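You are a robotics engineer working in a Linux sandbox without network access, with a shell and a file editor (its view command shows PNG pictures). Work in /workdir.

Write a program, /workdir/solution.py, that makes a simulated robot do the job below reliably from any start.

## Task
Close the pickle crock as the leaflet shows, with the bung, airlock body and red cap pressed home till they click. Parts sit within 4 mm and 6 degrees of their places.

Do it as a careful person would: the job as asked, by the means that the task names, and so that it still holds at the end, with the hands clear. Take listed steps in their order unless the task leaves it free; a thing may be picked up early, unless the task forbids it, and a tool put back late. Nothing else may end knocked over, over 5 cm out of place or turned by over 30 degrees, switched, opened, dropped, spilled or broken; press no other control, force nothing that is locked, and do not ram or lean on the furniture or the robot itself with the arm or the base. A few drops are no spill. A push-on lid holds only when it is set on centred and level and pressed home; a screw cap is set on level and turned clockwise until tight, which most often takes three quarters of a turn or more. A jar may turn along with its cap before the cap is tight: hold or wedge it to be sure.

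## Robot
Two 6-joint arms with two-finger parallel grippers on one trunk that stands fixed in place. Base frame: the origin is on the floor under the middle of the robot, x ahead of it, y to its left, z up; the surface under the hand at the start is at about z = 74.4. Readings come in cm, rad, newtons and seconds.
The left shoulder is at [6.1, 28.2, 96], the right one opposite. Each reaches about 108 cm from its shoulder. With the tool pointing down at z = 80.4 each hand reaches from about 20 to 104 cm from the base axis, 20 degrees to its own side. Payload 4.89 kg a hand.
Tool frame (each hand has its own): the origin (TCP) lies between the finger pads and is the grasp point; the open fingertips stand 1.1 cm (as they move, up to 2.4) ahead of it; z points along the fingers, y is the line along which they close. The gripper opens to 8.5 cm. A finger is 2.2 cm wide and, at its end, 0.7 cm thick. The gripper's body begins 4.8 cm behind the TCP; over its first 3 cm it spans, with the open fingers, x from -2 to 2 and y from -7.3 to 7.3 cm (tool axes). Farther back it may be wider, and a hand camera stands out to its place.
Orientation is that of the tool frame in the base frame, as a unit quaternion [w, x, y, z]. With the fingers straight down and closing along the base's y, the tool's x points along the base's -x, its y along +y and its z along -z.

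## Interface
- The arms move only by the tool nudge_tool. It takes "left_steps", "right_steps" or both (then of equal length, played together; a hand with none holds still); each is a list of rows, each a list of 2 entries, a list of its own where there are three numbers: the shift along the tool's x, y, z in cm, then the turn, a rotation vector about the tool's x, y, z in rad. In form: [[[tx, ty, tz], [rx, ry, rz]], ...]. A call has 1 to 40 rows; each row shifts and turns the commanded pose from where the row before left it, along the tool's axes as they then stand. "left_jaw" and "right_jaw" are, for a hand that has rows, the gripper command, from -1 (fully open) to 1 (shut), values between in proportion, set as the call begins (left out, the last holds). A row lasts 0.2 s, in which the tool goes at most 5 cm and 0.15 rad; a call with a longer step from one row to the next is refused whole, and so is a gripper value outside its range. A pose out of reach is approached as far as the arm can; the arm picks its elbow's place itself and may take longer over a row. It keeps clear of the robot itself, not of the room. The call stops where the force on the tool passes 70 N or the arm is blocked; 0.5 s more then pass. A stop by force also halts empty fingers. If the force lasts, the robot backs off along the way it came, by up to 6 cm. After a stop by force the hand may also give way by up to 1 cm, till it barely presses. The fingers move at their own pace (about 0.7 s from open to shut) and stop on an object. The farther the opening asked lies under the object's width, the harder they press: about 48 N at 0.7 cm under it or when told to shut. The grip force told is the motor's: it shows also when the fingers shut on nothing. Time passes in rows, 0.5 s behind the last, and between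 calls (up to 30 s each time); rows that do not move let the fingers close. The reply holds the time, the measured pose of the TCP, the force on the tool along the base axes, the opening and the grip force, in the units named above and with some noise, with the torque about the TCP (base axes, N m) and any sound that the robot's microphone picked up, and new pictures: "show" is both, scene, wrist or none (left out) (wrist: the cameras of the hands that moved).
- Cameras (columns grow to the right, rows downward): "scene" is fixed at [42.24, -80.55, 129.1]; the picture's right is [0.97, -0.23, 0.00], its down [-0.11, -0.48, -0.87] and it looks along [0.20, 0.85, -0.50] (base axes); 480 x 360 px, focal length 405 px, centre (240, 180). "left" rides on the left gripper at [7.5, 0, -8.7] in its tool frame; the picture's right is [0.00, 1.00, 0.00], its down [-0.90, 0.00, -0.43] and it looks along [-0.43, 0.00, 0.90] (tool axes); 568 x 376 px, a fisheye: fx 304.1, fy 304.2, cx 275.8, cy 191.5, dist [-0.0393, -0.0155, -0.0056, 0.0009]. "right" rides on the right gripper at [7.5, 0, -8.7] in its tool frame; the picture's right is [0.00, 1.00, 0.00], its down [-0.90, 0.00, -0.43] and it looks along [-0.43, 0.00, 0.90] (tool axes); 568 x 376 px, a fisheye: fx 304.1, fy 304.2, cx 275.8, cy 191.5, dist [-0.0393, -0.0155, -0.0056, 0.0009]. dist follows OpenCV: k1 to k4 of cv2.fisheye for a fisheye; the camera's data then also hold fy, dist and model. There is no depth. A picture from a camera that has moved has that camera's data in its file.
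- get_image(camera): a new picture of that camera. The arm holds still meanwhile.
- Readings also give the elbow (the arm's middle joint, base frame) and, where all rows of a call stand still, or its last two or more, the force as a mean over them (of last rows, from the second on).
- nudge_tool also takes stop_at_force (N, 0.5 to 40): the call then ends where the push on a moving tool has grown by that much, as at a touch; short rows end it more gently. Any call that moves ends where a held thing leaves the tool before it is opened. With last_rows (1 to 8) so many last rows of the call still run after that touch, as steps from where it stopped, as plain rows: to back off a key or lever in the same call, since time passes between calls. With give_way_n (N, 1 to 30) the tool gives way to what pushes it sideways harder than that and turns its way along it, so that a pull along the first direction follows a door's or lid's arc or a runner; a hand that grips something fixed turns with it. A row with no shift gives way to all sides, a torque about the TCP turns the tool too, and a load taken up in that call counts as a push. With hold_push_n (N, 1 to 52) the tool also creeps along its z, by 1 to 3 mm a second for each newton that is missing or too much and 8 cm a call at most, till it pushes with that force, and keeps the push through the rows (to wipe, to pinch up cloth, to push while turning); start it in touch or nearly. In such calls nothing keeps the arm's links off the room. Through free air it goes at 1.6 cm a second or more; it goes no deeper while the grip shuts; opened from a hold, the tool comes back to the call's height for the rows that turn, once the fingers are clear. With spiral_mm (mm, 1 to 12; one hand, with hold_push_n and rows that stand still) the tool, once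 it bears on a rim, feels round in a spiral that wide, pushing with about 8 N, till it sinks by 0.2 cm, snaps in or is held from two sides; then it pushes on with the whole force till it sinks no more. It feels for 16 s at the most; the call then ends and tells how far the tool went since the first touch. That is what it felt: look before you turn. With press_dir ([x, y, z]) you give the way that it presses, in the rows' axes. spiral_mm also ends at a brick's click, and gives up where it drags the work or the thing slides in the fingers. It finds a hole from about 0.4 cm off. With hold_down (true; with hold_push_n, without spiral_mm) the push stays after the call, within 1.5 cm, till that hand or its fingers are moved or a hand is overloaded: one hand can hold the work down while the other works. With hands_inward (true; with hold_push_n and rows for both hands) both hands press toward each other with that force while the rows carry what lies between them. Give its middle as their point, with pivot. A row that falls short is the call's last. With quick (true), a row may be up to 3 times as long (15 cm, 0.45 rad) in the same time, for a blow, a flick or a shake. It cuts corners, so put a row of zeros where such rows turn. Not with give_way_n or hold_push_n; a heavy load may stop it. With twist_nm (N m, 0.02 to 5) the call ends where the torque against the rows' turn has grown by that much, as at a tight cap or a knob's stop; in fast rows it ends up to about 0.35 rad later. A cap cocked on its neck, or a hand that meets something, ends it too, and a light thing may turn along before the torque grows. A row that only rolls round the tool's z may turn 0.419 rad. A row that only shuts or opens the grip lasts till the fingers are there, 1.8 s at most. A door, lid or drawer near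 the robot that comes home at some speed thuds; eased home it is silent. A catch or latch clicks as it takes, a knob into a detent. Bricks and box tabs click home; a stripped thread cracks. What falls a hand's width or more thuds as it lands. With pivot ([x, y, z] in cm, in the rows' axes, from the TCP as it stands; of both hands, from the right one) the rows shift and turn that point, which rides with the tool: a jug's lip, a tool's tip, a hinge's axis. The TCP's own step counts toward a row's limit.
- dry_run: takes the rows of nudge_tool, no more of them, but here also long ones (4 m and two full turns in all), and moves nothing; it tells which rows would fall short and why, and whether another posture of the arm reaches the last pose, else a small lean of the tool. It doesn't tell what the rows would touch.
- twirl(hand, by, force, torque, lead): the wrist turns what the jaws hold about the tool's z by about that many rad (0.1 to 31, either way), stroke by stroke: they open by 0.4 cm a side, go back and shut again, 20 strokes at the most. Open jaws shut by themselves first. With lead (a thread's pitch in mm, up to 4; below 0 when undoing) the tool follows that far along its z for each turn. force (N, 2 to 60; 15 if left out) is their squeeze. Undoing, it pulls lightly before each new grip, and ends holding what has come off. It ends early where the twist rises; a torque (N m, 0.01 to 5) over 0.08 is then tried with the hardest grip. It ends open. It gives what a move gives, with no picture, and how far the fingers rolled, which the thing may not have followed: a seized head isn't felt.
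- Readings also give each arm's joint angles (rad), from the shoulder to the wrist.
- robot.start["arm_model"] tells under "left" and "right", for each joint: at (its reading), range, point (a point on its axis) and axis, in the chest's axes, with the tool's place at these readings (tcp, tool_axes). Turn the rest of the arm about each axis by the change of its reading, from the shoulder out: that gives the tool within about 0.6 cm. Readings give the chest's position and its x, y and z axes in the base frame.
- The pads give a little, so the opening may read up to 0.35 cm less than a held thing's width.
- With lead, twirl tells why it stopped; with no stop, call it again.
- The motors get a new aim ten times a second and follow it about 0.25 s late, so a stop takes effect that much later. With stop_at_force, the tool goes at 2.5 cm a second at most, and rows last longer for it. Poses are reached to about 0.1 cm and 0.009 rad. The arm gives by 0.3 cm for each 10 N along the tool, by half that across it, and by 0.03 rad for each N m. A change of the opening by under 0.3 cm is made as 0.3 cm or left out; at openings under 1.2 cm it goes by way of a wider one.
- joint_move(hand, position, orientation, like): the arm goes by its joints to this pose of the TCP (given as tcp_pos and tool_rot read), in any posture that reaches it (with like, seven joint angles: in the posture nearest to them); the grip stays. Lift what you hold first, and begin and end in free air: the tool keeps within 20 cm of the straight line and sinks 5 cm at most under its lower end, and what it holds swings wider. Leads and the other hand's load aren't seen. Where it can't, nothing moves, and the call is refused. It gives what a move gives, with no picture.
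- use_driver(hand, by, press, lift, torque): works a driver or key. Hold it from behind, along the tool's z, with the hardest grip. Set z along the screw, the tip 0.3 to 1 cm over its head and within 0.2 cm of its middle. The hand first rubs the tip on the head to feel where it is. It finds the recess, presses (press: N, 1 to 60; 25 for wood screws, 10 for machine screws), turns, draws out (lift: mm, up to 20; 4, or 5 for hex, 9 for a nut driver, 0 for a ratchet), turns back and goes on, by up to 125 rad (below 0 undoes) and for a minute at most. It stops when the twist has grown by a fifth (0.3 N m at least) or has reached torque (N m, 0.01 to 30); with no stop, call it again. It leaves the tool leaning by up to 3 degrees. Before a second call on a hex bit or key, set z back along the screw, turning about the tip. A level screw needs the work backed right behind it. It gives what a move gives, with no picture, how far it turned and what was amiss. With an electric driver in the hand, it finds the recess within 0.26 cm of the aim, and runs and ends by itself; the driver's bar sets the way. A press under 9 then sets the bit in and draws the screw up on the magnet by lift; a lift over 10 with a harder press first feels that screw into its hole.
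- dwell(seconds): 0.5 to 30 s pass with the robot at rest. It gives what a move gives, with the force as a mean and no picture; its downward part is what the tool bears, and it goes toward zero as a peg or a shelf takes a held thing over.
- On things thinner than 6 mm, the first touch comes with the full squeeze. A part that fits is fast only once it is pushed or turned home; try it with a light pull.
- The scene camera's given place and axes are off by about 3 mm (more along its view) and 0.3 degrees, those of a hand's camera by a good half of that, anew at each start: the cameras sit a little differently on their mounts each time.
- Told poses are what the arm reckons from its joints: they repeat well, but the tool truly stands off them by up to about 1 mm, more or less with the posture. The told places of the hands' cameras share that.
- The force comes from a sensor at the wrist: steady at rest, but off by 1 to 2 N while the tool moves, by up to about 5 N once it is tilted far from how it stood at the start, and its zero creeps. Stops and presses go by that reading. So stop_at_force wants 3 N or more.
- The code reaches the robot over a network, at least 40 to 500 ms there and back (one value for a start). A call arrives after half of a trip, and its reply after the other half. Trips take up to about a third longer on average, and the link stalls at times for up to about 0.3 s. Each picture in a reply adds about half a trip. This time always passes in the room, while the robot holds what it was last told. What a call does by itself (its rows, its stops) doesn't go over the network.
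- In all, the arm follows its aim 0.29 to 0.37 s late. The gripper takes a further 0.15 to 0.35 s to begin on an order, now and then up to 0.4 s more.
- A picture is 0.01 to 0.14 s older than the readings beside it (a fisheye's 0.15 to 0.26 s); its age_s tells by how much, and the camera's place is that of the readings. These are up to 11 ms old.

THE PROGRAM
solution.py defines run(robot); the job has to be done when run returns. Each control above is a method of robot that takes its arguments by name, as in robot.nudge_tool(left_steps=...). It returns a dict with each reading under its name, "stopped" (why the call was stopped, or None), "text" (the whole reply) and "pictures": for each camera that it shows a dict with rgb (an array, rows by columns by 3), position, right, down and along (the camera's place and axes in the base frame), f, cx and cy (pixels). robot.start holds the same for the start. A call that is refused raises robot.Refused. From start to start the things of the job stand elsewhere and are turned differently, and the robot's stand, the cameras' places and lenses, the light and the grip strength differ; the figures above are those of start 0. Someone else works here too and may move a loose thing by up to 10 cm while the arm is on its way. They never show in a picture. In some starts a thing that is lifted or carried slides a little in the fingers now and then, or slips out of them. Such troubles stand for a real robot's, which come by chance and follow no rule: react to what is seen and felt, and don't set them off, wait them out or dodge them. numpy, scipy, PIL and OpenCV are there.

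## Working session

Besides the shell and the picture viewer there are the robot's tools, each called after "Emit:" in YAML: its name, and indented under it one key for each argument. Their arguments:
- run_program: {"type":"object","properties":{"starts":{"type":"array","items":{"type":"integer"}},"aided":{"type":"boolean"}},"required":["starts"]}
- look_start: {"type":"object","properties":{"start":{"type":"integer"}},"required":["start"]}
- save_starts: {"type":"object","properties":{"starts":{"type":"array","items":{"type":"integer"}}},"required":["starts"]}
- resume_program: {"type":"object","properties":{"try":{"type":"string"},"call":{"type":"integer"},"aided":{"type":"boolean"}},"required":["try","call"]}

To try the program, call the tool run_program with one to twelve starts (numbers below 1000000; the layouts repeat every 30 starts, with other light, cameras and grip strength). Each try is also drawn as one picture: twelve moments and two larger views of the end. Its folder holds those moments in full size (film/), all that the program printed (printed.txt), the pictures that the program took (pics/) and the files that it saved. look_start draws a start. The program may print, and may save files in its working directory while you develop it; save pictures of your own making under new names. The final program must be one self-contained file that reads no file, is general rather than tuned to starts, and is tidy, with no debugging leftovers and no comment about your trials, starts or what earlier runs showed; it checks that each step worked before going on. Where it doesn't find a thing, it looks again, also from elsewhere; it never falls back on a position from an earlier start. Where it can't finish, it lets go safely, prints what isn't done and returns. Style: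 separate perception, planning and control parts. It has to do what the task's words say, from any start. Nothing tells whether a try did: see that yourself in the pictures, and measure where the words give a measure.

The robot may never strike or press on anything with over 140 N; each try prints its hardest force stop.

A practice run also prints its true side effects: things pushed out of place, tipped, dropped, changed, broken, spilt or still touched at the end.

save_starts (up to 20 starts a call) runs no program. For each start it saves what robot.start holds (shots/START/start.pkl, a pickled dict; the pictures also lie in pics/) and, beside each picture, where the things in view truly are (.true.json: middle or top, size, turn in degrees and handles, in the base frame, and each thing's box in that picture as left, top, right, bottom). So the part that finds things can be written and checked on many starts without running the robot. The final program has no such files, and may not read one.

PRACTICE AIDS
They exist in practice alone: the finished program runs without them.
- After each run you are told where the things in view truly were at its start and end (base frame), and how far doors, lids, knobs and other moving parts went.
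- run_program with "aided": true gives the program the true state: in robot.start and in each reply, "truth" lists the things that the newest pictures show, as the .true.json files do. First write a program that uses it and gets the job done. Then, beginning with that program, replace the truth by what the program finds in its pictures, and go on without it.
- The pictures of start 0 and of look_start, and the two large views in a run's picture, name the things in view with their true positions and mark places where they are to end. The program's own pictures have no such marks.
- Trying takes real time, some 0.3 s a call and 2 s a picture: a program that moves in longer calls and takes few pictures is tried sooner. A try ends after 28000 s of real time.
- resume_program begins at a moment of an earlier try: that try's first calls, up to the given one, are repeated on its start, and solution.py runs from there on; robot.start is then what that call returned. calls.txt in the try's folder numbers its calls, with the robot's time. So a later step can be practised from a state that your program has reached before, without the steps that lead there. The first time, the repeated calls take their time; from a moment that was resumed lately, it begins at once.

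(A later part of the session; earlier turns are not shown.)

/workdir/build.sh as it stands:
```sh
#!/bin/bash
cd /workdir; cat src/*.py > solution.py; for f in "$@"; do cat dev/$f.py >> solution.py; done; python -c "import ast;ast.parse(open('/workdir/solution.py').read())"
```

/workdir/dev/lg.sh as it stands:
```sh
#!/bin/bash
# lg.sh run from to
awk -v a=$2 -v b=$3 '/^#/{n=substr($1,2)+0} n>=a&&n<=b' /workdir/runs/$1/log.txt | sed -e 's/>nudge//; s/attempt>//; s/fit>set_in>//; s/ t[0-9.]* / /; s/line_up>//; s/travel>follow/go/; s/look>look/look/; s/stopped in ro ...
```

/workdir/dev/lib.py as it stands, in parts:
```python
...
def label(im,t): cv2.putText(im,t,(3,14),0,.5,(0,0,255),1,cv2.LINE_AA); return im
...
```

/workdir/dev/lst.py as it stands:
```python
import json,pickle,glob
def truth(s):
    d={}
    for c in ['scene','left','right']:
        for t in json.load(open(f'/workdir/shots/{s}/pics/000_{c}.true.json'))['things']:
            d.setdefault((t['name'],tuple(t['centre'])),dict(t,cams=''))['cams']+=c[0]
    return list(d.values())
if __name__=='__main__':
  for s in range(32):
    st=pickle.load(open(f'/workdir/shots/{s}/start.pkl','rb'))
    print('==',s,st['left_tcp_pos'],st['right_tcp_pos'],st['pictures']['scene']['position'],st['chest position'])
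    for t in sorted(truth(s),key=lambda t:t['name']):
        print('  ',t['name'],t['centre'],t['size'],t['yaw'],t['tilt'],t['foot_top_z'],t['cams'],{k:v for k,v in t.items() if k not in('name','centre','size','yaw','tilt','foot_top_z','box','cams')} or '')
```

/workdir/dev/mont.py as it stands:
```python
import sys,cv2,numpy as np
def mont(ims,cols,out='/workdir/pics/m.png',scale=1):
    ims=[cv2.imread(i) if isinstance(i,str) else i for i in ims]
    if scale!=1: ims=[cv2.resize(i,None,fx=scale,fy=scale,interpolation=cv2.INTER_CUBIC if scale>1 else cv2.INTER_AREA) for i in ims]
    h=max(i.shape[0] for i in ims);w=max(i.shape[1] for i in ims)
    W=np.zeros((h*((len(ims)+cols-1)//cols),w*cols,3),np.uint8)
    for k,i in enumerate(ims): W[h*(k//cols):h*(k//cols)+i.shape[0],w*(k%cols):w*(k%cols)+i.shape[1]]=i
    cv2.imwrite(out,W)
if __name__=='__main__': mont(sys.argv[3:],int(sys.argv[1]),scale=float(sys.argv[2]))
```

Emit:
run_program:
  starts: [112,113,114,115,116,117,118,119,120,121,122,123]

```text
start 112: the program ran to its end; ended at 429 s after 183 calls; force stops 0; side effects: none; picture: runs/031_start112/film.png
truly, at the start (base frame, cm): pickle crock middle [64.1, 12.1, 81.1], turned -99.0 degrees; brine plate middle [52.5, 28.2, 76.3], turned 100.0 degrees; crock weight middle [84.2, 52.6, 74.6], turned -25.0 degrees; crock weight middle [71.6, 49.9, 74.6], turned 75.0 degrees; crock gasket middle [82.9, 35.4, 74.2], turned 1.0 degrees; crock lid middle [91.4, 13.1, 75.2], turned -64.0 degrees; airlock float middle [70.0, 27.4, 75.4], turned -107.0 degrees; rubber bung middle [96.2, -2.0, 75.0], turned -2.0 degrees; airlock body middle [79.1, 3.6, 75.6], turned -172.0 degrees; airlock cap middle [55.1, -7.0, 74.5], turned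 -18.0 degrees
truly, at the end (base frame, cm): pickle crock middle [64.1, 12.1, 81.1], turned -99.0 degrees; crock lid middle [63.9, 12.1, 89.1], turned -64.0 degrees; airlock float middle [63.9, 12.1, 94.7], turned -136.0 degrees; rubber bung middle [63.9, 12.1, 90.7], turned 14.0 degrees; airlock body middle [63.9, 12.1, 93.5], turned -136.0 degrees; airlock cap middle [63.9, 12.1, 96.9], turned -2.0 degrees
[#183] The crock is closed.

start 113: the program ran to its end; ended at 440 s after 177 calls; force stops 0; side effects: none; picture: runs/031_start113/film.png
truly, at the start (base frame, cm): pickle crock middle [75.5, 1.7, 80.8], turned 78.0 degrees; brine plate middle [56.3, 21.4, 76.0], turned -97.0 degrees; crock weight middle [45.3, 10.3, 74.4], turned 20.0 degrees; crock weight middle [85.8, 34.6, 74.4], turned -120.0 degrees; crock gasket middle [82.3, 20.9, 74.0], turned -77.0 degrees; crock lid middle [78.5, -20.1, 75.0], turned -104.0 degrees; airlock float middle [53.8, -3.9, 75.1], turned 127.0 degrees; rubber bung middle [60.1, 0.8, 74.8], turned -98.0 degrees; airlock body middle [66.3, -17.5, 75.3], turned 47.0 degrees; airlock cap middle [52.2, -27.4, 74.2], turned 53.0 degrees; airlock holder middle [64.5, -27.7, 74.7], turned -101.0 degrees
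truly, at the end (base frame, cm): pickle crock middle [75.5, 1.7, 80.8], turned 78.0 degrees; crock lid middle [75.5, 1.7, 88.9], turned -75.0 degrees; airlock float middle [75.6, 1.7, 94.5], turned 146.0 degrees; rubber bung middle [75.5, 1.7, 90.4], turned -112.0 degrees; airlock body middle [75.5, 1.7, 93.3], turned -137.0 degrees; airlock cap middle [75.5, 1.7, 96.7], turned 82.0 degrees
[#132] the float is no longer where it was seen.
[#177] The crock is closed.

start 114: the program ran to its end; ended at 425 s after 180 calls; force stops 0; side effects: none; picture: runs/031_start114/film.png
truly, at the start (base frame, cm): pickle crock middle [83.5, 10.7, 81.8], turned 7.0 degrees; brine plate middle [72.1, 30.4, 77.0], turned -78.0 degrees; crock weight middle [77.0, 49.3, 75.4], turned 163.0 degrees; crock weight middle [93.2, 46.9, 75.4], turned -124.0 degrees; crock gasket middle [88.9, 32.1, 75.0], turned -77.0 degrees; crock lid middle [97.1, -4.5, 76.0], turned -172.0 degrees; airlock float middle [83.5, -3.6, 76.1], turned -54.0 degrees; rubber bung middle [102.8, 11.2, 75.8], turned -156.0 degrees; airlock body middle [64.4, 15.5, 76.3], turned 76.0 degrees; airlock cap middle [76.1, -9.4, 75.2], turned -126.0 degrees
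truly, at the end (base frame, cm): pickle crock middle [83.5, 10.7, 81.8], turned 7.0 degrees; crock gasket middle [83.6, 10.7, 88.0], turned -91.0 degrees; crock lid middle [83.6, 10.6, 89.9], turned -164.0 degrees; airlock float middle [83.6, 10.5, 95.5], turned -115.0 degrees; rubber bung middle [83.6, 10.6, 91.4], turned -144.0 degrees; airlock body middle [83.6, 10.6, 94.3], turned 89.0 degrees; airlock cap middle [83.6, 10.6, 97.7], turned -111.0 degrees
[#180] The crock is closed.

start 115: the program ran to its end; ended at 362 s after 163 calls; force stops 0; side effects: none; picture: runs/031_start115/film.png
truly, at the start (base frame, cm): pickle crock middle [77.3, -2.4, 80.4], turned -6.0 degrees; brine plate middle [59.8, 8.7, 75.6], turned 120.0 degrees; crock weight middle [67.7, 36.5, 73.9], turned -34.0 degrees; crock weight middle [88.9, 34.3, 73.9], turned -83.0 degrees; crock gasket middle [87.9, 20.1, 73.5], turned -6.0 degrees; crock lid middle [92.1, -20.5, 74.5], turned -88.0 degrees; airlock float middle [95.1, -36.7, 74.7], turned -45.0 degrees; rubber bung middle [69.8, -26.1, 74.3], turned 82.0 degrees; airlock body middle [51.8, -22.3, 74.8], turned -60.0 degrees; airlock cap middle [80.0, -25.3, 73.8], turned -123.0 degrees; airlock holder middle [78.4, -33.6, 74.3], turned -90.0 degrees
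truly, at the end (base frame, cm): pickle crock middle [77.4, -2.4, 80.4], turned -6.0 degrees; brine plate middle [77.5, -2.4, 83.1], turned 165.0 degrees; crock weight middle [77.5, -2.4, 83.6], turned -64.0 degrees; crock weight middle [77.5, -2.4, 81.9], turned -112.0 degrees; crock gasket middle [77.3, -2.3, 86.5], turned -24.0 degrees; crock lid middle [77.4, -2.4, 88.4], turned -73.0 degrees; airlock float middle [77.3, -2.4, 94.0], turned -27.0 degrees; rubber bung middle [77.4, -2.4, 89.9], turned 94.0 degrees; airlock body middle [77.4, -2.4, 92.8], turned -152.0 degrees; airlock cap middle [77.4, -2.4, 96.2], turned 176.0 degrees
[#163] The crock is closed.

start 116: the program ran to its end; ended at 414 s after 182 calls; force stops 0; side effects: none; picture: runs/031_start116/film.png
truly, at the start (base frame, cm): pickle crock middle [76.9, 3.6, 80.7], turned -168.0 degrees; brine plate middle [52.8, 18.9, 75.9], turned -2.0 degrees; crock weight middle [62.2, 45.8, 74.3], turned -4.0 degrees; crock weight middle [70.2, 20.9, 74.3], turned -174.0 degrees; crock gasket middle [83.8, 29.0, 73.9], turned -111.0 degrees; crock lid middle [75.4, -17.8, 74.9], turned 7.0 degrees; airlock float middle [60.7, -40.5, 75.0], turned 174.0 degrees; rubber bung middle [60.1, 0.0, 74.7], turned 66.0 degrees; airlock body middle [92.7, -8.0, 75.2], turned 7.0 degrees; airlock cap middle [50.2, -10.6, 74.1], turned -62.0 degrees
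truly, at the end (base frame, cm): pickle crock middle [76.9, 3.6, 80.7], turned -168.0 degrees; brine plate middle [77.0, 3.6, 83.4], turned -2.0 degrees; crock weight middle [76.9, 3.6, 84.0], turned -32.0 degrees; crock weight middle [77.1, 3.6, 82.3], turned 173.0 degrees; crock gasket middle [76.9, 3.7, 86.9], turned -126.0 degrees; crock lid middle [77.0, 3.6, 88.8], turned -28.0 degrees; airlock float middle [77.0, 3.6, 94.4], turned -142.0 degrees; rubber bung middle [77.0, 3.6, 90.3], turned 66.0 degrees; airlock body middle [77.0, 3.6, 93.2], turned -135.0 degrees; airlock cap middle [77.0, 3.6, 96.6], turned -47.0 degrees
[#182] The crock is closed.

start 117: the program ran to its end; ended at 452 s after 187 calls; force stops 0; side effects: none; picture: runs/031_start117/film.png
truly, at the start (base frame, cm): pickle crock middle [84.4, 11.2, 80.9], turned 83.0 degrees; brine plate middle [61.1, 10.4, 76.1], turned -110.0 degrees; crock weight middle [81.3, 49.9, 74.4], turned 142.0 degrees; crock weight middle [63.6, 46.4, 74.4], turned -15.0 degrees; crock gasket middle [77.4, 31.9, 74.0], turned -108.0 degrees; crock lid middle [91.0, -6.9, 75.0], turned -82.0 degrees; airlock float middle [71.9, 1.1, 75.2], turned -111.0 degrees; rubber bung middle [94.3, -18.9, 74.8], turned 23.0 degrees; airlock body middle [75.6, -12.6, 75.3], turned 160.0 degrees; airlock cap middle [51.5, -8.3, 74.3], turned -131.0 degrees; airlock holder middle [84.7, -21.4, 74.8], turned -80.0 degrees
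truly, at the end (base frame, cm): pickle crock middle [84.4, 11.2, 80.9], turned 83.0 degrees; crock gasket middle [84.5, 11.3, 87.0], turned -122.0 degrees; crock lid middle [84.5, 11.2, 88.9], turned -63.0 degrees; airlock float middle [84.5, 11.1, 94.5], turned -114.0 degrees; rubber bung middle [84.5, 11.2, 90.4], turned 30.0 degrees; airlock body middle [84.5, 11.2, 93.3], turned -136.0 degrees; airlock cap middle [84.5, 11.2, 96.7], turned -116.0 degrees
[#187] The crock is closed.

start 118: the program ran to its end; ended at 504 s after 197 calls; force stops 0; side effects: none; picture: runs/031_start118/film.png
truly, at the start (base frame, cm): pickle crock middle [70.3, 9.7, 80.4], turned -83.0 degrees; brine plate middle [51.2, 22.2, 75.6], turned 128.0 degrees; crock weight middle [65.3, 24.6, 73.9], turned -19.0 degrees; crock weight middle [52.5, 37.6, 73.9], turned -150.0 degrees; crock gasket middle [71.9, 41.4, 73.5], turned 33.0 degrees; crock lid middle [78.5, -7.5, 74.5], turned 97.0 degrees; airlock float middle [57.0, 11.5, 74.7], turned -50.0 degrees; rubber bung middle [82.2, 11.6, 74.3], turned -34.0 degrees; airlock body middle [87.9, -27.6, 74.8], turned -51.0 degrees; airlock cap middle [63.2, -11.3, 73.8], turned -96.0 degrees; airlock holder middle [77.9, -20.1, 74.3], turned -80.0 degrees
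truly, at the end (base frame, cm): pickle crock middle [70.3, 9.7, 80.4], turned -83.0 degrees; crock lid middle [70.3, 9.9, 88.4], turned 113.0 degrees; airlock float middle [70.3, 10.0, 94.0], turned -50.0 degrees; rubber bung middle [70.4, 9.9, 89.9], turned -16.0 degrees; airlock body middle [70.4, 9.9, 92.8], turned -135.0 degrees; airlock cap middle [70.4, 9.9, 96.2], turned -81.0 degrees
[#197] The crock is closed.

start 119: the program ran to its end; ended at 447 s after 179 calls; force stops 0; side effects: none; picture: runs/031_start119/film.png
truly, at the start (base frame, cm): pickle crock middle [74.2, -6.4, 81.3], turned 17.0 degrees; brine plate middle [53.4, -1.4, 76.5], turned -147.0 degrees; crock weight middle [59.4, 14.1, 74.9], turned -88.0 degrees; crock weight middle [59.8, 38.4, 74.9], turned -82.0 degrees; crock gasket middle [78.0, 12.0, 74.5], turned -89.0 degrees; crock lid middle [84.4, -23.2, 75.5], turned -88.0 degrees; airlock float middle [89.0, -10.4, 75.6], turned -88.0 degrees; rubber bung middle [59.0, -44.6, 75.3], turned -67.0 degrees; airlock body middle [58.9, -13.6, 75.8], turned 24.0 degrees; airlock cap middle [63.4, -27.7, 74.7], turned 85.0 degrees; airlock holder middle [72.2, -38.0, 75.2], turned -85.0 degrees
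truly, at the end (base frame, cm): pickle crock middle [74.2, -6.4, 81.3], turned 17.0 degrees; brine plate middle [74.3, -6.4, 84.0], turned -102.0 degrees; crock weight middle [74.3, -6.5, 82.9], turned -104.0 degrees; crock weight middle [74.3, -6.5, 84.6], turned -108.0 degrees; crock gasket middle [74.3, -6.3, 87.5], turned -88.0 degrees; crock lid middle [74.4, -6.4, 89.4], turned -73.0 degrees; airlock float middle [74.4, -6.5, 94.9], turned 167.0 degrees; rubber bung middle [74.4, -6.4, 90.9], turned -36.0 degrees; airlock body middle [74.4, -6.4, 93.7], turned -151.0 degrees; airlock cap middle [74.4, -6.4, 97.2], turned 100.0 degrees
[#43] the fingers met something on their way to the weight.
[#179] The crock is closed.

start 120: the program ran to its end; ended at 449 s after 202 calls; force stops 0; side effects: none; picture: runs/031_start120/film.png
truly, at the start (base frame, cm): pickle crock middle [73.4, 6.4, 80.9], turned 102.0 degrees; brine plate middle [75.8, 41.9, 76.1], turned -27.0 degrees; crock weight middle [56.4, 11.5, 74.4], turned -165.0 degrees; crock weight middle [54.2, 39.7, 74.4], turned 55.0 degrees; crock gasket middle [87.7, 27.5, 74.0], turned -81.0 degrees; crock lid middle [90.4, -8.4, 75.0], turned 19.0 degrees; airlock float middle [101.3, -18.3, 75.2], turned 44.0 degrees; rubber bung middle [86.0, 4.9, 74.8], turned 62.0 degrees; airlock body middle [62.5, -14.5, 75.3], turned -142.0 degrees; airlock cap middle [74.5, -31.1, 74.3], turned 16.0 degrees; airlock holder middle [87.7, -23.9, 74.8], turned -79.0 degrees
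truly, at the end (base frame, cm): pickle crock middle [73.4, 6.4, 80.9], turned 102.0 degrees; crock lid middle [73.4, 6.4, 88.9], turned 35.0 degrees; airlock float middle [73.4, 6.4, 94.5], turned 58.0 degrees; rubber bung middle [73.4, 6.4, 90.4], turned 90.0 degrees; airlock body middle [73.4, 6.4, 93.3], turned -137.0 degrees; airlock cap middle [73.4, 6.4, 96.7], turned 46.0 degrees
[#202] The crock is closed.

start 121: the program ran to its end; ended at 425 s after 166 calls; force stops 0; side effects: none; picture: runs/031_start121/film.png
truly, at the start (base frame, cm): pickle crock middle [82.8, 29.0, 82.1], turned -90.0 degrees; brine plate middle [59.7, 16.4, 77.3], turned 105.0 degrees; crock weight middle [66.3, 63.6, 75.6], turned 137.0 degrees; crock weight middle [48.3, 38.7, 75.6], turned -89.0 degrees; crock gasket middle [74.1, 48.8, 75.2], turned -75.0 degrees; crock lid middle [94.6, 12.2, 76.2], turned -70.0 degrees; airlock float middle [80.4, 5.4, 76.4], turned 178.0 degrees; rubber bung middle [95.1, 39.8, 76.0], turned -57.0 degrees; airlock body middle [72.4, 11.3, 76.5], turned -127.0 degrees; airlock cap middle [68.3, -11.1, 75.5], turned -180.0 degrees
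truly, at the end (base frame, cm): pickle crock middle [82.8, 28.9, 82.1], turned -90.0 degrees; crock gasket middle [82.8, 29.1, 88.2], turned -87.0 degrees; crock lid middle [82.8, 29.0, 90.1], turned -55.0 degrees; airlock float middle [82.9, 29.0, 95.7], turned -169.0 degrees; rubber bung middle [82.8, 29.0, 91.6], turned -43.0 degrees; airlock body middle [82.8, 29.0, 94.5], turned -166.0 degrees; airlock cap middle [82.8, 29.0, 97.9], turned -150.0 degrees
[#166] The crock is closed.

start 122: the program ran to its end; ended at 464 s after 197 calls; force stops 0; side effects: none; picture: runs/031_start122/film.png
truly, at the start (base frame, cm): pickle crock middle [75.6, -3.5, 81.7], turned -83.0 degrees; brine plate middle [59.5, 12.9, 76.9], turned -107.0 degrees; crock weight middle [53.2, 27.0, 75.3], turned 130.0 degrees; crock weight middle [95.1, 14.6, 75.3], turned -88.0 degrees; crock gasket middle [79.2, 21.6, 74.9], turned -120.0 degrees; crock lid middle [75.3, -22.6, 75.9], turned -99.0 degrees; airlock float middle [41.3, -15.9, 76.0], turned 136.0 degrees; rubber bung middle [51.1, 3.9, 75.7], turned 110.0 degrees; airlock body middle [76.4, -34.7, 76.2], turned -6.0 degrees; airlock cap middle [42.1, -33.6, 75.1], turned 19.0 degrees; airlock holder middle [63.4, -33.9, 75.6], turned -99.0 degrees; crock leaflet middle [98.5, -16.6, 87.7], turned -98.0 degrees
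truly, at the end (base frame, cm): pickle crock middle [75.6, -3.5, 81.7], turned -83.0 degrees; crock lid middle [75.6, -3.5, 89.8], turned -84.0 degrees; airlock float middle [75.6, -3.5, 95.3], turned 134.0 degrees; rubber bung middle [75.6, -3.5, 91.3], turned 94.0 degrees; airlock body middle [75.6, -3.5, 94.1], turned 154.0 degrees; airlock cap middle [75.6, -3.5, 97.5], turned 49.0 degrees; airlock holder middle [63.4, -33.9, 75.6], turned -99.0 degrees
[#128] the airlock body is no longer where it was seen.
[#197] The crock is closed.

start 123: the program ran to its end; ended at 453 s after 181 calls; force stops 0; side effects: none; picture: runs/031_start123/film.png
truly, at the start (base frame, cm): pickle crock middle [67.9, 0.3, 81.3], turned 163.0 degrees; brine plate middle [64.5, 21.0, 76.5], turned -135.0 degrees; crock weight middle [64.3, 35.4, 74.8], turned -16.0 degrees; crock weight middle [87.8, 39.3, 74.8], turned -133.0 degrees; crock gasket middle [84.6, 21.9, 74.4], turned 110.0 degrees; crock lid middle [90.6, -15.7, 75.4], turned -169.0 degrees; airlock float middle [54.0, -25.7, 75.6], turned -63.0 degrees; rubber bung middle [90.1, -27.1, 75.2], turned 69.0 degrees; airlock body middle [87.0, 3.9, 75.7], turned -160.0 degrees; airlock cap middle [51.3, -9.8, 74.7], turned 6.0 degrees
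truly, at the end (base frame, cm): pickle crock middle [67.9, 0.3, 81.3], turned 163.0 degrees; brine plate middle [67.9, 0.3, 84.0], turned -165.0 degrees; crock weight middle [68.0, 0.3, 82.8], turned -45.0 degrees; crock weight middle [67.9, 0.3, 84.5], turned -174.0 degrees; crock gasket middle [67.9, 0.5, 87.4], turned 94.0 degrees; crock lid middle [67.9, 0.3, 89.3], turned -154.0 degrees; airlock float middle [67.8, 0.4, 94.9], turned -34.0 degrees; rubber bung middle [67.9, 0.3, 90.8], turned 100.0 degrees; airlock body middle [67.9, 0.3, 93.7], turned -137.0 degrees; airlock cap middle [67.9, 0.3, 97.1], turned 19.0 degrees
[#43] the weight slipped out of the fingers.
[#181] The crock is closed.
```

```bash
cd /workdir/dev; ./lg.sh 031_start119 37 56 190; echo ======; ./lg.sh 031_start123 38 58 190
```

```text
#37 l fit>look n2 [74.21, -6.28, 94.54] F [0.4, 0.4, 0.0] w 8.52 0.0 
 near crock@[74.19 -6.33 81.24] lean0 moved[-0. 0.02 -0.02] sc0.52
 on_crock weight@[74.25 -6.43 82.7 ] lean0 off[-0.04 -0.03 0.01] sc0.49 col0.77
 near weight@[74.25 -6.43 82.69] lean0 moved[-0.04 -0.03 0. ] sc0.49
#38 l pick>go n16 [59.51, 38.3, 81.95] F [0.6, 0.3, 0.1] w 7.44 0.0 
#39 l pick>look n2 [59.51, 38.3, 81.95] F [0.8, 0.1, 0.1] w 7.44 0.0 
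 near weight@[59.74 38.34 74.79] lean0 moved[0.11 0.02 0. ] sc0.55
#40 l pick>move n2 [59.64, 38.26, 80.41] F [0.0, 0.2, 0.9] w 7.44 0.1 
#41 l pick>lower n12 [59.79, 38.35, 77.19] F [1.1, 0.6, 1.1] w 7.44 0.2 TOUCH12 
#42 l pick>lower n3 [59.8, 38.32, 77.19] F [1.0, 0.8, 0.4] w 7.44 0.2 TOUCH3 
#43 l pick>rise n6 [59.67, 38.27, 82.66] F [0.5, 0.1, -0.9] w 7.44 0.1 
!!! Looking again: the fingers met something on their way to the weight.
#44 l again>park>go n14 [35.03, 38.75, 109.91] F [1.0, 0.4, -0.1] w 7.44 0.1 
#45 l again>find_on_table>survey>move_together n11 [72.04, 38.93, 107.96] F [0.2, 0.4, -0.9] w 8.52 0.0 
#46 l again>find_on_table>survey>move_together n8 [72.02, 13.93, 107.88] F [0.8, 0.7, -0.3] w 8.52 0.0 
#47 l again>find_on_table>survey>move_together n9 [46.05, 13.96, 107.82] F [0.5, 0.4, -0.3] w 8.52 0.0 
#48 l again>find_on_table>survey>move_together n8 [46.04, 38.89, 107.9] F [1.0, -0.3, -0.4] w 8.52 0.1 
#49 l again>find_on_table>survey>move_together n5 [35.1, 38.89, 109.9] F [0.5, 0.3, -0.1] w 8.52 0.1 
 read_scene table 73.94 crock[74.3 -6.4]; plate[74.4 -6.5]; eight[74.3 -6.5]; asket[77.9 12. ]; lid[ 84.5 -23.3]; eight[63.2 33. ]; d cap[ 63.4 -27.8]; float[ 89. -10.4]; bung[ 59. -44.7]; b
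#50 l inspect>look_at>go n15 [64.8, 33.1, 84.04] F [0.2, -0.1, 0.0] w 8.52 0.1 
#51 l inspect>look_at>look n2 [64.8, 33.1, 84.04] F [0.2, 0.4, 0.1] w 8.52 0.0 
#52 l inspect>look_at>go n14 [63.17, 34.61, 84.07] F [0.6, 0.2, -0.3] w 8.52 0.0 
#53 l inspect>look_at>look n2 [63.18, 34.61, 84.08] F [0.8, 0.1, -0.7] w 8.52 0.0 
 closely weight@[63.26 33.06 74.79] lean0 sc0.45
#54 l pick>go n15 [63.35, 33.07, 81.88] F [0.4, 0.4, -0.2] w 7.44 0.1 
#55 l pick>look n2 [63.34, 33.07, 81.88] F [0.3, 0.5, -0.5] w 7.44 0.1 
 near weight@[63.23 33.07 74.79] lean0 moved[-0.03 0.01 0. ] sc0.53
#56 l pick>move n1 [63.29, 33.09, 80.36] F [0.6, 0.6, -0.1] w 7.44 0.1 
======
#38 l pick>go n15 [87.87, 39.47, 81.91] F [0.0, -0.4, 0.5] w 7.45 0.0 
#39 l pick>look n2 [87.86, 39.45, 81.94] F [0.0, -0.1, 0.4] w 7.45 0.1 
 near weight@[87.83 39.39 74.78] lean0 moved[-0.12 0. 0. ] sc0.56
#40 l pick>move n2 [87.75, 39.36, 80.4] F [0.3, -0.3, 0.0] w 7.45 0.1 
#41 l pick>lower n12 [87.76, 39.41, 76.47] F [0.2, -0.4, 0.5] w 7.45 0.0 
#42 l pick>take n4 [87.76, 39.4, 76.49] F [-0.2, -0.1, 0.6] w 5.8 63.6 
#43 l pick>rise n6 [87.8, 39.41, 81.55] F [-0.2, -0.5, -0.3] w 4.72 0.1 stopped in row 6 (left hand): the held thing left the tool; the commanded pose is now the 
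!!! Looking again: the weight slipped out of the fingers.
#44 l again>park>go n22 [35.0, 38.86, 109.96] F [0.1, -0.2, -0.2] w 5.0 0.1 
#45 l again>find_on_table>survey>move_together n11 [72.0, 38.94, 107.94] F [0.5, -0.7, -0.2] w 8.53 0.0 
#46 l again>find_on_table>survey>move_together n8 [72.01, 13.94, 107.97] F [0.6, 0.0, 0.3] w 8.53 0.0 
#47 l again>find_on_table>survey>move_together n9 [46.05, 13.97, 107.97] F [0.6, -0.3, -0.2] w 8.53 0.0 
#48 l again>find_on_table>survey>move_together n8 [45.93, 38.94, 108.07] F [0.0, -0.5, -0.3] w 8.53 0.0 
#49 l again>find_on_table>survey>move_together n5 [35.0, 38.95, 109.96] F [0.1, -0.8, 0.1] w 8.53 0.0 
 read_scene table 73.93 crock[67.9 0.4]; plate[68. 0.4]; eight[68. 0.3]; asket[84.7 21.9]; lid[ 90.5 -15.6]; eight[87.9 39.3]; d cap[51.2 -9.8]; float[ 54. -25.6]; bung[ 90. -27.1]; body[87.
#50 l inspect>look_at>go n21 [89.41, 39.3, 84.14] F [0.3, -0.4, -0.4] w 8.53 0.1 
#51 l inspect>look_at>look n2 [89.41, 39.33, 84.16] F [0.2, -0.6, -0.2] w 8.53 0.1 
#52 l inspect>look_at>go n14 [87.94, 40.88, 84.16] F [0.8, -1.3, -0.5] w 8.53 0.1 
#53 l inspect>look_at>look n2 [87.95, 40.87, 84.16] F [0.6, -0.8, -0.9] w 8.53 0.2 
 closely weight@[87.83 39.28 74.78] lean0 sc0.49
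#54 l pick>go n12 [87.84, 39.32, 81.96] F [0.3, -0.4, -0.2] w 7.4 0.0 
#55 l pick>look n2 [87.82, 39.31, 81.95] F [0.4, -0.6, 0.1] w 7.4 0.1 
 near weight@[87.82 39.29 74.78] lean0 moved[-0. 0.02 0. ] sc0.55
#56 l pick>move n2 [87.83, 39.29, 80.45] F [0.1, -0.8, 0.0] w 7.4 0.0 
#57 l pick>lower n12 [87.84, 39.29, 76.47] F [0.1, -0.3, 0.1] w 7.4 0.0 
#58 l pick>take n4 [87.84, 39.29, 76.48] F [-0.6, -0.7, -0.1] w 5.8 63.5 
```

```bash
cd /workdir && ./build.sh && python /tmp/u.py | grep -v "default never\|__init__"; wc -l solution.py; awk 'length>120' solution.py | wc -l; tail -22 solution.py; md5sum solution.py
```

```text
undefined {'refusal', 'mishap'}
[]
2066 solution.py
0
                print(f"Looking again: {mishap}.")
                unsure = True
        return False

    def run(self):
        while self.steps and self.do(self.steps[0]):
            self.steps.pop(0)
        try:
            if self.hand.held:
                self.set_aside(self.steps[0])
            if self.scene:
                self.park()
        except Mishap as mishap:
            print(f"Not cleared away: {mishap}.")
        if self.steps:
            print("Not done: " + ", ".join(step.name for step in self.steps) + ".")
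        else:
            print("The crock is closed.")


def run(robot):
    Job(robot).run()
3e19e20dd3b7a49e6280f9f4a0db033c  solution.py
```

Emit:
run_program:
  starts: [124,125,126,127,128,129,130,131,132,133,134,135]

```text
start 124: the program ran to its end; ended at 456 s after 190 calls; force stops 0; side effects: none; picture: runs/032_start124/film.png
truly, at the start (base frame, cm): pickle crock middle [66.9, -12.2, 82.1], turned -99.0 degrees; brine plate middle [58.9, 7.5, 77.3], turned 16.0 degrees; crock weight middle [89.8, 15.1, 75.7], turned 67.0 degrees; crock weight middle [67.0, 19.8, 75.7], turned 14.0 degrees; crock gasket middle [88.4, 1.5, 75.3], turned -101.0 degrees; crock lid middle [82.0, -46.2, 76.3], turned -5.0 degrees; airlock float middle [52.2, -12.5, 76.4], turned -23.0 degrees; rubber bung middle [55.0, -40.0, 76.1], turned 24.0 degrees; airlock body middle [77.4, -25.4, 76.6], turned 179.0 degrees; airlock cap middle [58.0, -25.9, 75.5], turned -18.0 degrees; airlock holder middle [68.0, -45.0, 76.0], turned -99.0 degrees
truly, at the end (base frame, cm): pickle crock middle [66.9, -12.2, 82.1], turned -99.0 degrees; brine plate middle [66.9, -12.1, 84.8], turned 1.0 degrees; crock weight middle [66.8, -12.1, 85.4], turned 52.0 degrees; crock weight middle [66.9, -12.2, 83.7], turned -2.0 degrees; crock gasket middle [66.8, -12.1, 88.3], turned 170.0 degrees; crock lid middle [67.0, -12.2, 90.2], turned 26.0 degrees; airlock float middle [67.0, -12.2, 95.7], turned -50.0 degrees; rubber bung middle [67.0, -12.2, 91.7], turned 54.0 degrees; airlock body middle [67.0, -12.2, 94.5], turned -151.0 degrees; airlock cap middle [67.1, -12.2, 98.0], turned -3.0 degrees
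Looking again: the gasket slipped out of the fingers.
The crock is closed.

start 125: the program ran to its end; ended at 434 s after 184 calls; force stops 0; side effects: none; picture: runs/032_start125/film.png
truly, at the start (base frame, cm): pickle crock middle [66.2, -10.8, 80.9], turned 107.0 degrees; brine plate middle [67.1, 14.9, 76.1], turned -49.0 degrees; crock weight middle [58.0, 27.8, 74.4], turned 64.0 degrees; crock weight middle [70.0, 43.8, 74.4], turned 165.0 degrees; crock gasket middle [85.7, 27.6, 74.0], turned 25.0 degrees; crock lid middle [89.9, -15.3, 75.0], turned -79.0 degrees; airlock float middle [79.9, 14.0, 75.2], turned 107.0 degrees; rubber bung middle [62.0, -23.9, 74.8], turned 102.0 degrees; airlock body middle [92.7, -30.5, 75.3], turned 62.0 degrees; airlock cap middle [68.7, -42.8, 74.3], turned 116.0 degrees; airlock holder middle [82.1, -29.0, 74.8], turned -84.0 degrees
truly, at the end (base frame, cm): pickle crock middle [66.2, -10.8, 80.9], turned 107.0 degrees; crock gasket middle [66.2, -10.9, 87.0], turned -4.0 degrees; crock lid middle [66.3, -10.8, 88.9], turned -78.0 degrees; airlock float middle [66.4, -10.9, 94.5], turned 90.0 degrees; rubber bung middle [66.4, -10.8, 90.4], turned 88.0 degrees; airlock body middle [66.4, -10.8, 93.3], turned -17.0 degrees; airlock cap middle [66.4, -10.8, 96.7], turned 147.0 degrees
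Looking again: the fingers did not get hold of the gasket.
The crock is closed.

start 126: the program ran to its end; ended at 440 s after 183 calls; force stops 0; side effects: none; picture: runs/032_start126/film.png
truly, at the start (base frame, cm): pickle crock middle [58.1, -20.5, 80.8], turned -108.0 degrees; brine plate middle [57.7, 3.6, 76.0], turned 106.0 degrees; crock weight middle [71.1, -6.3, 74.3], turned -100.0 degrees; crock weight middle [74.1, 9.1, 74.3], turned 79.0 degrees; crock gasket middle [88.0, -0.3, 73.9], turned 87.0 degrees; crock lid middle [80.2, -39.4, 74.9], turned -101.0 degrees; airlock float middle [71.7, -20.1, 75.1], turned -129.0 degrees; rubber bung middle [63.8, -59.6, 74.7], turned 111.0 degrees; airlock body middle [81.3, -26.9, 75.3], turned 90.0 degrees; airlock cap middle [51.4, -43.7, 74.2], turned -1.0 degrees; airlock holder middle [67.8, -50.1, 74.7], turned -101.0 degrees
truly, at the end (base frame, cm): pickle crock middle [58.1, -20.5, 80.8], turned -108.0 degrees; crock gasket middle [58.0, -20.6, 86.9], turned 102.0 degrees; crock lid middle [58.2, -20.6, 88.8], turned -71.0 degrees; airlock float middle [58.2, -20.5, 94.4], turned -37.0 degrees; rubber bung middle [58.2, -20.6, 90.3], turned -159.0 degrees; airlock body middle [58.2, -20.6, 93.2], turned 59.0 degrees; airlock cap middle [58.2, -20.6, 96.6], turned 29.0 degrees
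The crock is closed.

start 127: the program ran to its end; ended at 492 s after 188 calls; force stops 0; side effects: none; picture: runs/032_start127/film.png
truly, at the start (base frame, cm): pickle crock middle [78.1, 20.7, 81.4], turned -77.0 degrees; brine plate middle [67.1, 39.6, 76.6], turned -74.0 degrees; crock weight middle [52.0, 27.1, 75.0], turned 78.0 degrees; crock weight middle [61.4, 52.8, 75.0], turned -139.0 degrees; crock gasket middle [82.7, 42.7, 74.6], turned 16.0 degrees; crock lid middle [88.0, 3.6, 75.6], turned -158.0 degrees; airlock float middle [58.2, 3.7, 75.7], turned -74.0 degrees; rubber bung middle [72.6, 31.3, 75.4], turned -167.0 degrees; airlock body middle [62.9, -13.4, 75.9], turned 157.0 degrees; airlock cap middle [65.9, 12.5, 74.8], turned 151.0 degrees; airlock holder middle [87.0, -10.4, 75.3], turned -76.0 degrees
truly, at the end (base frame, cm): pickle crock middle [78.1, 20.7, 81.4], turned -77.0 degrees; crock gasket middle [78.1, 20.8, 87.6], turned 1.0 degrees; crock lid middle [78.2, 20.6, 89.5], turned -143.0 degrees; airlock float middle [78.2, 20.6, 95.1], turned -44.0 degrees; rubber bung middle [78.2, 20.6, 91.0], turned -165.0 degrees; airlock body middle [78.3, 20.6, 93.9], turned -136.0 degrees; airlock cap middle [78.3, 20.6, 97.3], turned 76.0 degrees
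Looking again: the float does not sit right.
The crock is closed.

start 128: the program ran to its end; ended at 452 s after 205 calls; force stops 0; side effects: none; picture: runs/032_start128/film.png
truly, at the start (base frame, cm): pickle crock middle [74.0, -11.5, 81.7], turned 6.0 degrees; brine plate middle [62.6, 14.6, 76.9], turned -54.0 degrees; crock weight middle [58.9, -2.1, 75.2], turned -18.0 degrees; crock weight middle [81.0, 29.1, 75.2], turned -142.0 degrees; crock gasket middle [83.3, 11.8, 74.8], turned -87.0 degrees; crock lid middle [88.3, -44.5, 75.8], turned -31.0 degrees; airlock float middle [57.1, -10.2, 76.0], turned 56.0 degrees; rubber bung middle [71.6, -51.9, 75.6], turned -30.0 degrees; airlock body middle [87.3, -26.8, 76.1], turned -57.0 degrees; airlock cap middle [49.6, -18.3, 75.1], turned -151.0 degrees; airlock holder middle [71.2, -39.8, 75.6], turned -97.0 degrees
truly, at the end (base frame, cm): pickle crock middle [74.0, -11.5, 81.7], turned 6.0 degrees; crock lid middle [74.1, -11.6, 89.7], turned 2.0 degrees; airlock float middle [74.2, -11.6, 95.3], turned 45.0 degrees; rubber bung middle [74.1, -11.6, 91.2], turned 2.0 degrees; airlock body middle [74.1, -11.6, 94.1], turned -149.0 degrees; airlock cap middle [74.1, -11.6, 97.5], turned -151.0 degrees
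Looking again: the float is no longer where it was seen.
The crock is closed.

start 129: the program ran to its end; ended at 474 s after 184 calls; force stops 0; side effects: none; picture: runs/032_start129/film.png
truly, at the start (base frame, cm): pickle crock middle [71.6, 3.4, 80.7], turned 176.0 degrees; brine plate middle [49.8, 11.9, 75.9], turned 47.0 degrees; crock weight middle [49.9, 34.2, 74.3], turned 5.0 degrees; crock weight middle [77.9, 42.5, 74.3], turned 109.0 degrees; crock gasket middle [80.6, 20.8, 73.9], turned -86.0 degrees; crock lid middle [84.6, -14.5, 74.9], turned -88.0 degrees; airlock float middle [62.9, -25.7, 75.0], turned 79.0 degrees; rubber bung middle [83.8, 6.4, 74.7], turned 156.0 degrees; airlock body middle [54.4, -29.2, 75.2], turned 52.0 degrees; airlock cap middle [54.4, -0.4, 74.1], turned -46.0 degrees; airlock holder middle [72.5, -26.4, 74.6], turned -90.0 degrees
truly, at the end (base frame, cm): pickle crock middle [71.6, 3.4, 80.7], turned 176.0 degrees; crock lid middle [71.7, 3.3, 88.8], turned -73.0 degrees; airlock float middle [71.6, 3.3, 94.3], turned 110.0 degrees; rubber bung middle [71.7, 3.3, 90.3], turned -179.0 degrees; airlock body middle [71.7, 3.3, 93.1], turned -32.0 degrees; airlock cap middle [71.7, 3.3, 96.6], turned -46.0 degrees
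The crock is closed.

start 130: the program ran to its end; ended at 502 s after 215 calls; force stops 0; side effects: none; picture: runs/032_start130/film.png
truly, at the start (base frame, cm): pickle crock middle [63.0, 14.2, 80.9], turned 108.0 degrees; brine plate middle [71.3, 33.1, 76.1], turned 92.0 degrees; crock weight middle [76.7, 49.5, 74.5], turned 62.0 degrees; crock weight middle [52.3, 42.5, 74.5], turned 161.0 degrees; crock gasket middle [87.0, 36.3, 74.1], turned -80.0 degrees; crock lid middle [85.8, 17.5, 75.1], turned 177.0 degrees; airlock float middle [72.1, 4.3, 75.2], turned 36.0 degrees; rubber bung middle [87.7, 0.5, 74.9], turned 18.0 degrees; airlock body middle [82.4, -23.9, 75.4], turned -164.0 degrees; airlock cap middle [100.7, -0.9, 74.3], turned -72.0 degrees; airlock holder middle [87.4, -13.6, 74.8], turned -78.0 degrees
truly, at the end (base frame, cm): pickle crock middle [63.0, 14.2, 80.9], turned 108.0 degrees; crock lid middle [63.0, 14.0, 89.0], turned -178.0 degrees; airlock float middle [63.0, 14.0, 94.5], turned -23.0 degrees; rubber bung middle [63.0, 14.0, 90.5], turned 35.0 degrees; airlock body middle [63.0, 14.0, 93.3], turned -120.0 degrees; airlock cap middle [63.0, 14.0, 96.7], turned -58.0 degrees
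Looking again: the brine plate is no longer where it was seen.
The crock is closed.

start 131: the program ran to its end; ended at 416 s after 175 calls; force stops 0; side effects: none; picture: runs/032_start131/film.png
truly, at the start (base frame, cm): pickle crock middle [57.2, 0.2, 81.7], turned -23.0 degrees; brine plate middle [65.6, 16.9, 76.9], turned 140.0 degrees; crock weight middle [90.4, 27.7, 75.2], turned -2.0 degrees; crock weight middle [81.4, 31.3, 75.2], turned 129.0 degrees; crock gasket middle [84.6, 10.8, 74.8], turned -102.0 degrees; crock lid middle [81.1, -27.5, 75.8], turned -3.0 degrees; airlock float middle [71.6, -4.8, 76.0], turned 23.0 degrees; rubber bung middle [84.8, -4.7, 75.6], turned 74.0 degrees; airlock body middle [60.9, -24.9, 76.1], turned -85.0 degrees; airlock cap middle [69.0, -13.3, 75.1], turned 131.0 degrees; airlock holder middle [66.3, -34.6, 75.6], turned -103.0 degrees
truly, at the end (base frame, cm): pickle crock middle [57.2, 0.2, 81.7], turned -23.0 degrees; brine plate middle [57.1, 0.1, 84.4], turned 125.0 degrees; crock weight middle [57.1, 0.0, 84.9], turned -32.0 degrees; crock gasket middle [57.1, 0.1, 87.8], turned -117.0 degrees; crock lid middle [57.1, 0.1, 89.7], turned 26.0 degrees; airlock float middle [57.2, 0.1, 95.3], turned 22.0 degrees; rubber bung middle [57.1, 0.1, 91.2], turned 89.0 degrees; airlock body middle [57.1, 0.1, 94.1], turned -137.0 degrees; airlock cap middle [57.2, 0.1, 97.5], turned 145.0 degrees
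Looking again: the lid is no longer where it was seen.
The crock is closed.

start 132: the program ran to its end; ended at 530 s after 226 calls; force stops 0; side effects: none; picture: runs/032_start132/film.png
truly, at the start (base frame, cm): pickle crock middle [83.5, -18.2, 81.1], turned 78.0 degrees; brine plate middle [51.9, 11.3, 76.3], turned 36.0 degrees; crock weight middle [78.4, 18.7, 74.6], turned 166.0 degrees; crock weight middle [94.9, 13.8, 74.6], turned -125.0 degrees; crock gasket middle [78.9, 1.8, 74.2], turned -81.0 degrees; crock lid middle [81.5, -35.1, 75.2], turned -106.0 degrees; airlock float middle [70.5, -22.5, 75.4], turned -68.0 degrees; rubber bung middle [56.2, -25.8, 75.0], turned -177.0 degrees; airlock body middle [70.3, -12.2, 75.5], turned -45.0 degrees; airlock cap middle [44.2, -37.1, 74.5], turned 156.0 degrees; airlock holder middle [66.7, -44.3, 75.0], turned -105.0 degrees
truly, at the end (base frame, cm): pickle crock middle [83.5, -18.2, 81.1], turned 77.0 degrees; crock weight middle [83.7, -18.2, 84.3], turned 151.0 degrees; crock gasket middle [83.5, -18.1, 87.2], turned -96.0 degrees; crock lid middle [83.7, -18.2, 89.1], turned -90.0 degrees; airlock float middle [83.8, -18.2, 94.7], turned -129.0 degrees; rubber bung middle [83.7, -18.2, 90.6], turned -177.0 degrees; airlock body middle [83.7, -18.2, 93.5], turned -166.0 degrees; airlock cap middle [83.7, -18.2, 96.9], turned 171.0 degrees
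The crock is closed.

start 133: the program ran to its end; ended at 412 s after 181 calls; force stops 0; side effects: none; picture: runs/032_start133/film.png
truly, at the start (base frame, cm): pickle crock middle [55.3, 5.0, 81.6], turned -25.0 degrees; brine plate middle [64.7, 25.3, 76.8], turned -172.0 degrees; crock weight middle [72.3, 8.1, 75.1], turned 2.0 degrees; crock weight middle [94.9, 34.8, 75.1], turned 28.0 degrees; crock gasket middle [84.9, 19.7, 74.7], turned 164.0 degrees; crock lid middle [84.7, -0.1, 75.7], turned 150.0 degrees; airlock float middle [58.0, -32.1, 75.9], turned -130.0 degrees; rubber bung middle [58.9, -22.7, 75.5], turned 44.0 degrees; airlock body middle [59.9, -14.5, 76.0], turned -52.0 degrees; airlock cap middle [80.6, -17.0, 75.0], turned -27.0 degrees; airlock holder middle [66.8, -25.0, 75.5], turned -102.0 degrees
truly, at the end (base frame, cm): pickle crock middle [55.3, 5.0, 81.6], turned -25.0 degrees; crock lid middle [55.4, 5.1, 89.6], turned 135.0 degrees; airlock float middle [55.5, 5.1, 95.2], turned -103.0 degrees; rubber bung middle [55.4, 5.1, 91.1], turned 58.0 degrees; airlock body middle [55.4, 5.1, 94.0], turned -136.0 degrees; airlock cap middle [55.4, 5.1, 97.4], turned -12.0 degrees
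Looking again: the fingers did not get hold of the bung.
The crock is closed.

start 134: the program ran to its end; ended at 490 s after 218 calls; force stops 0; side effects: none; picture: runs/032_start134/film.png
truly, at the start (base frame, cm): pickle crock middle [53.1, 4.3, 81.2], turned -65.0 degrees; brine plate middle [61.4, 25.5, 76.4], turned -25.0 degrees; crock weight middle [57.3, 39.5, 74.7], turned -102.0 degrees; crock weight middle [68.2, 40.4, 74.7], turned -48.0 degrees; crock gasket middle [82.0, 17.1, 74.3], turned -70.0 degrees; crock lid middle [88.6, -18.3, 75.3], turned -170.0 degrees; airlock float middle [65.3, -15.1, 75.5], turned -87.0 degrees; rubber bung middle [91.7, 1.1, 75.1], turned -101.0 degrees; airlock body middle [78.7, 4.8, 75.6], turned 101.0 degrees; airlock cap middle [70.4, -7.9, 74.6], turned -32.0 degrees; airlock holder middle [77.2, -24.3, 75.1], turned -81.0 degrees
truly, at the end (base frame, cm): pickle crock middle [53.1, 4.3, 81.2], turned -65.0 degrees; brine plate middle [53.2, 4.3, 83.9], turned -55.0 degrees; crock weight middle [53.2, 4.3, 82.7], turned -146.0 degrees; crock weight middle [53.2, 4.4, 84.4], turned -93.0 degrees; crock gasket middle [53.1, 4.5, 87.3], turned -79.0 degrees; crock lid middle [53.2, 4.2, 89.2], turned -137.0 degrees; airlock float middle [53.2, 4.2, 94.8], turned -70.0 degrees; rubber bung middle [53.2, 4.2, 90.7], turned -115.0 degrees; airlock body middle [53.2, 4.2, 93.6], turned 14.0 degrees; airlock cap middle [53.2, 4.2, 97.0], turned -15.0 degrees
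Looking again: the gasket slipped out of the fingers.
The crock is closed.

start 135: the program ran to its end; ended at 521 s after 216 calls; force stops 0; side effects: none; picture: runs/032_start135/film.png
truly, at the start (base frame, cm): pickle crock middle [70.1, -23.1, 80.6], turned -99.0 degrees; brine plate middle [57.8, -2.6, 75.8], turned 159.0 degrees; crock weight middle [63.6, 14.9, 74.2], turned -147.0 degrees; crock weight middle [78.0, 7.0, 74.2], turned 88.0 degrees; crock gasket middle [84.3, -7.8, 73.8], turned -99.0 degrees; crock lid middle [78.0, -45.6, 74.8], turned -94.0 degrees; airlock float middle [56.8, -32.7, 74.9], turned 8.0 degrees; rubber bung middle [49.6, -22.4, 74.6], turned -118.0 degrees; airlock body middle [48.0, -32.1, 75.1], turned -168.0 degrees; airlock cap middle [36.2, -39.0, 74.0], turned 115.0 degrees; airlock holder middle [63.0, -53.8, 74.5], turned -103.0 degrees
truly, at the end (base frame, cm): pickle crock middle [70.2, -23.1, 80.6], turned -99.0 degrees; crock lid middle [70.3, -23.1, 88.7], turned -78.0 degrees; airlock float middle [70.3, -23.2, 94.2], turned 8.0 degrees; rubber bung middle [70.3, -23.1, 90.2], turned -133.0 degrees; airlock body middle [70.3, -23.1, 93.0], turned -165.0 degrees; airlock cap middle [70.3, -23.1, 96.5], turned 131.0 degrees
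Looking again: the airlock body does not go in.
The crock is closed.
```

```bash
cd /workdir/runs; ls 032_start127; head -c 600 032_start127/calls.txt; echo; ls 032_start127/pics | grep -v json | grep -v scene | tail -16 | tr '\n' ' '; echo; ls 032_start135/pics | grep -v json | grep -v scene | tail -26 | tr '\n' ' '; grep -n spiral 032_start135/calls.txt | cut -c1-250
```

```text
calls.txt
film
film.png
pics
printed.txt
solution.py
1 3.2 s nudge_tool
2 6.3 s nudge_tool
3 9.5 s nudge_tool
4 12.5 s nudge_tool
5 14.9 s nudge_tool
6 34.1 s nudge_tool
7 35.6 s nudge_tool
8 37.5 s nudge_tool
9 40.9 s nudge_tool
10 43.4 s nudge_tool
11 45.6 s nudge_tool
12 49.5 s nudge_tool
13 51.8 s nudge_tool
14 54.1 s nudge_tool
15 55.9 s nudge_tool
16 61.8 s nudge_tool
17 63.3 s nudge_tool
18 65.1 s nudge_tool
19 68.3 s nudge_tool
20 70.2 s nudge_tool
21 71.6 s nudge_tool
22 76.4 s nudge_tool
23 77.8 s nudge_tool
24 79.7 s nudge_tool
25 83.2 s nudge_tool
26 85.5 s nudge_tool
27 87.7 s nudge_tool
28 91.3 s nudge_tool
29 92.8 s nudge_tool
30 
125_left.png 131_left.png 143_left.png 145_left.png 147_left.png 150_right.png 156_right.png 170_right.png 173_left.png 179_left.png 187_left.png 189_left.png 191_left.png 193_left.png 199_left.png 209_left.png 
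129_right.png 131_right.png 138_right.png 140_right.png 150_right.png 159_right.png 168_right.png 175_left.png 175_right.png 176_left.png 176_right.png 178_left.png 178_right.png 179_left.png 179_right.png 183_right.png 185_right.png 187_right.png 193_right.png 207_right.png 209_right.png 215_right.png 223_right.png 225_right.png 231_right.png 241_right.png 
```

```bash
cd /workdir/dev && cat > /tmp/p.py <<'E'
from lib import *
ims=[]
for d,names in (('032_start127','173_left 179_left 187_left 189_left 191_left'),('032_start135','138_right 140_right 150_right 159_right 168_right 185_right 187_right 193_right 207_right 215_right')):
    for n in names.split():
        im=cv2.imread(f'/workdir/runs/{d}/pics/{n}.png')[90:346,148:404]
        ims.append(label(im.copy(),d[-3:]+' '+n))
mont(ims,5)
E
./py
```

```text
(no output)
```

View /workdir/pics/m.png

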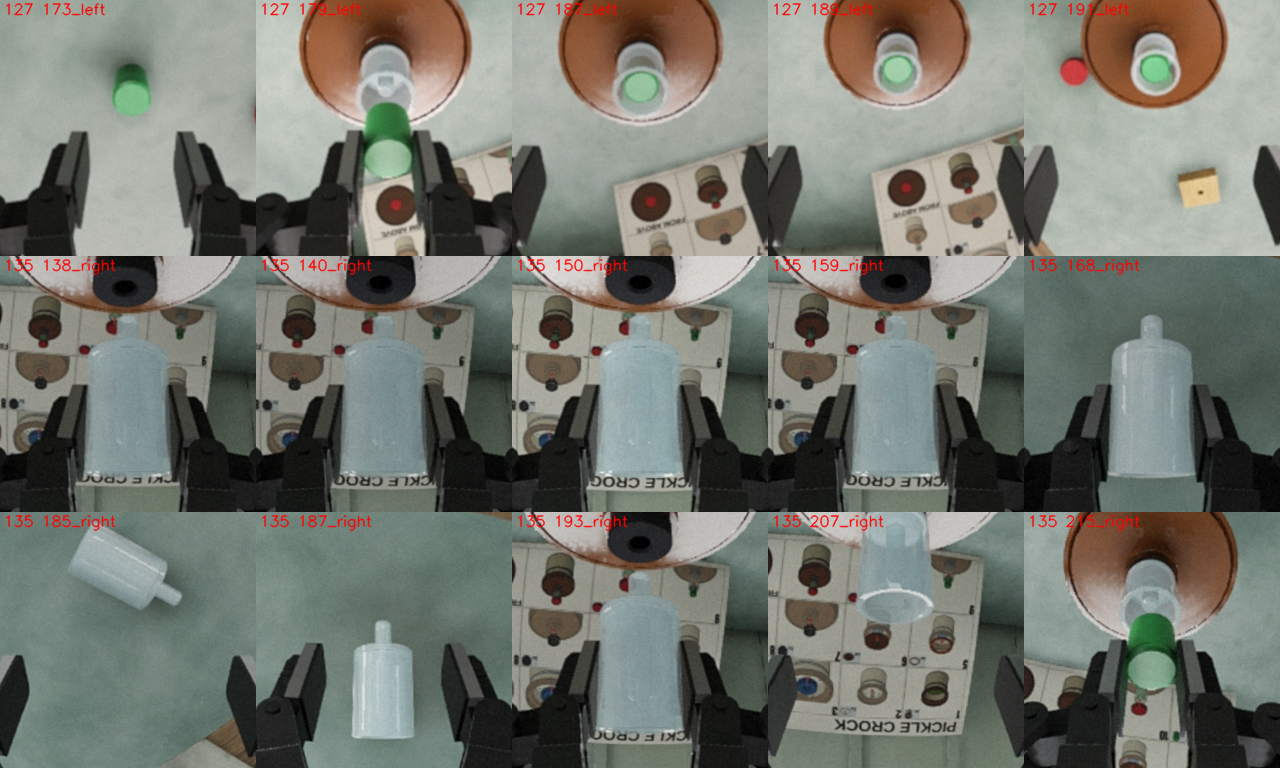

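```bash
cd /workdir && cp solution.py dev/final_candidate1.py && ./build.sh wrap
```

```text
(no output)
```

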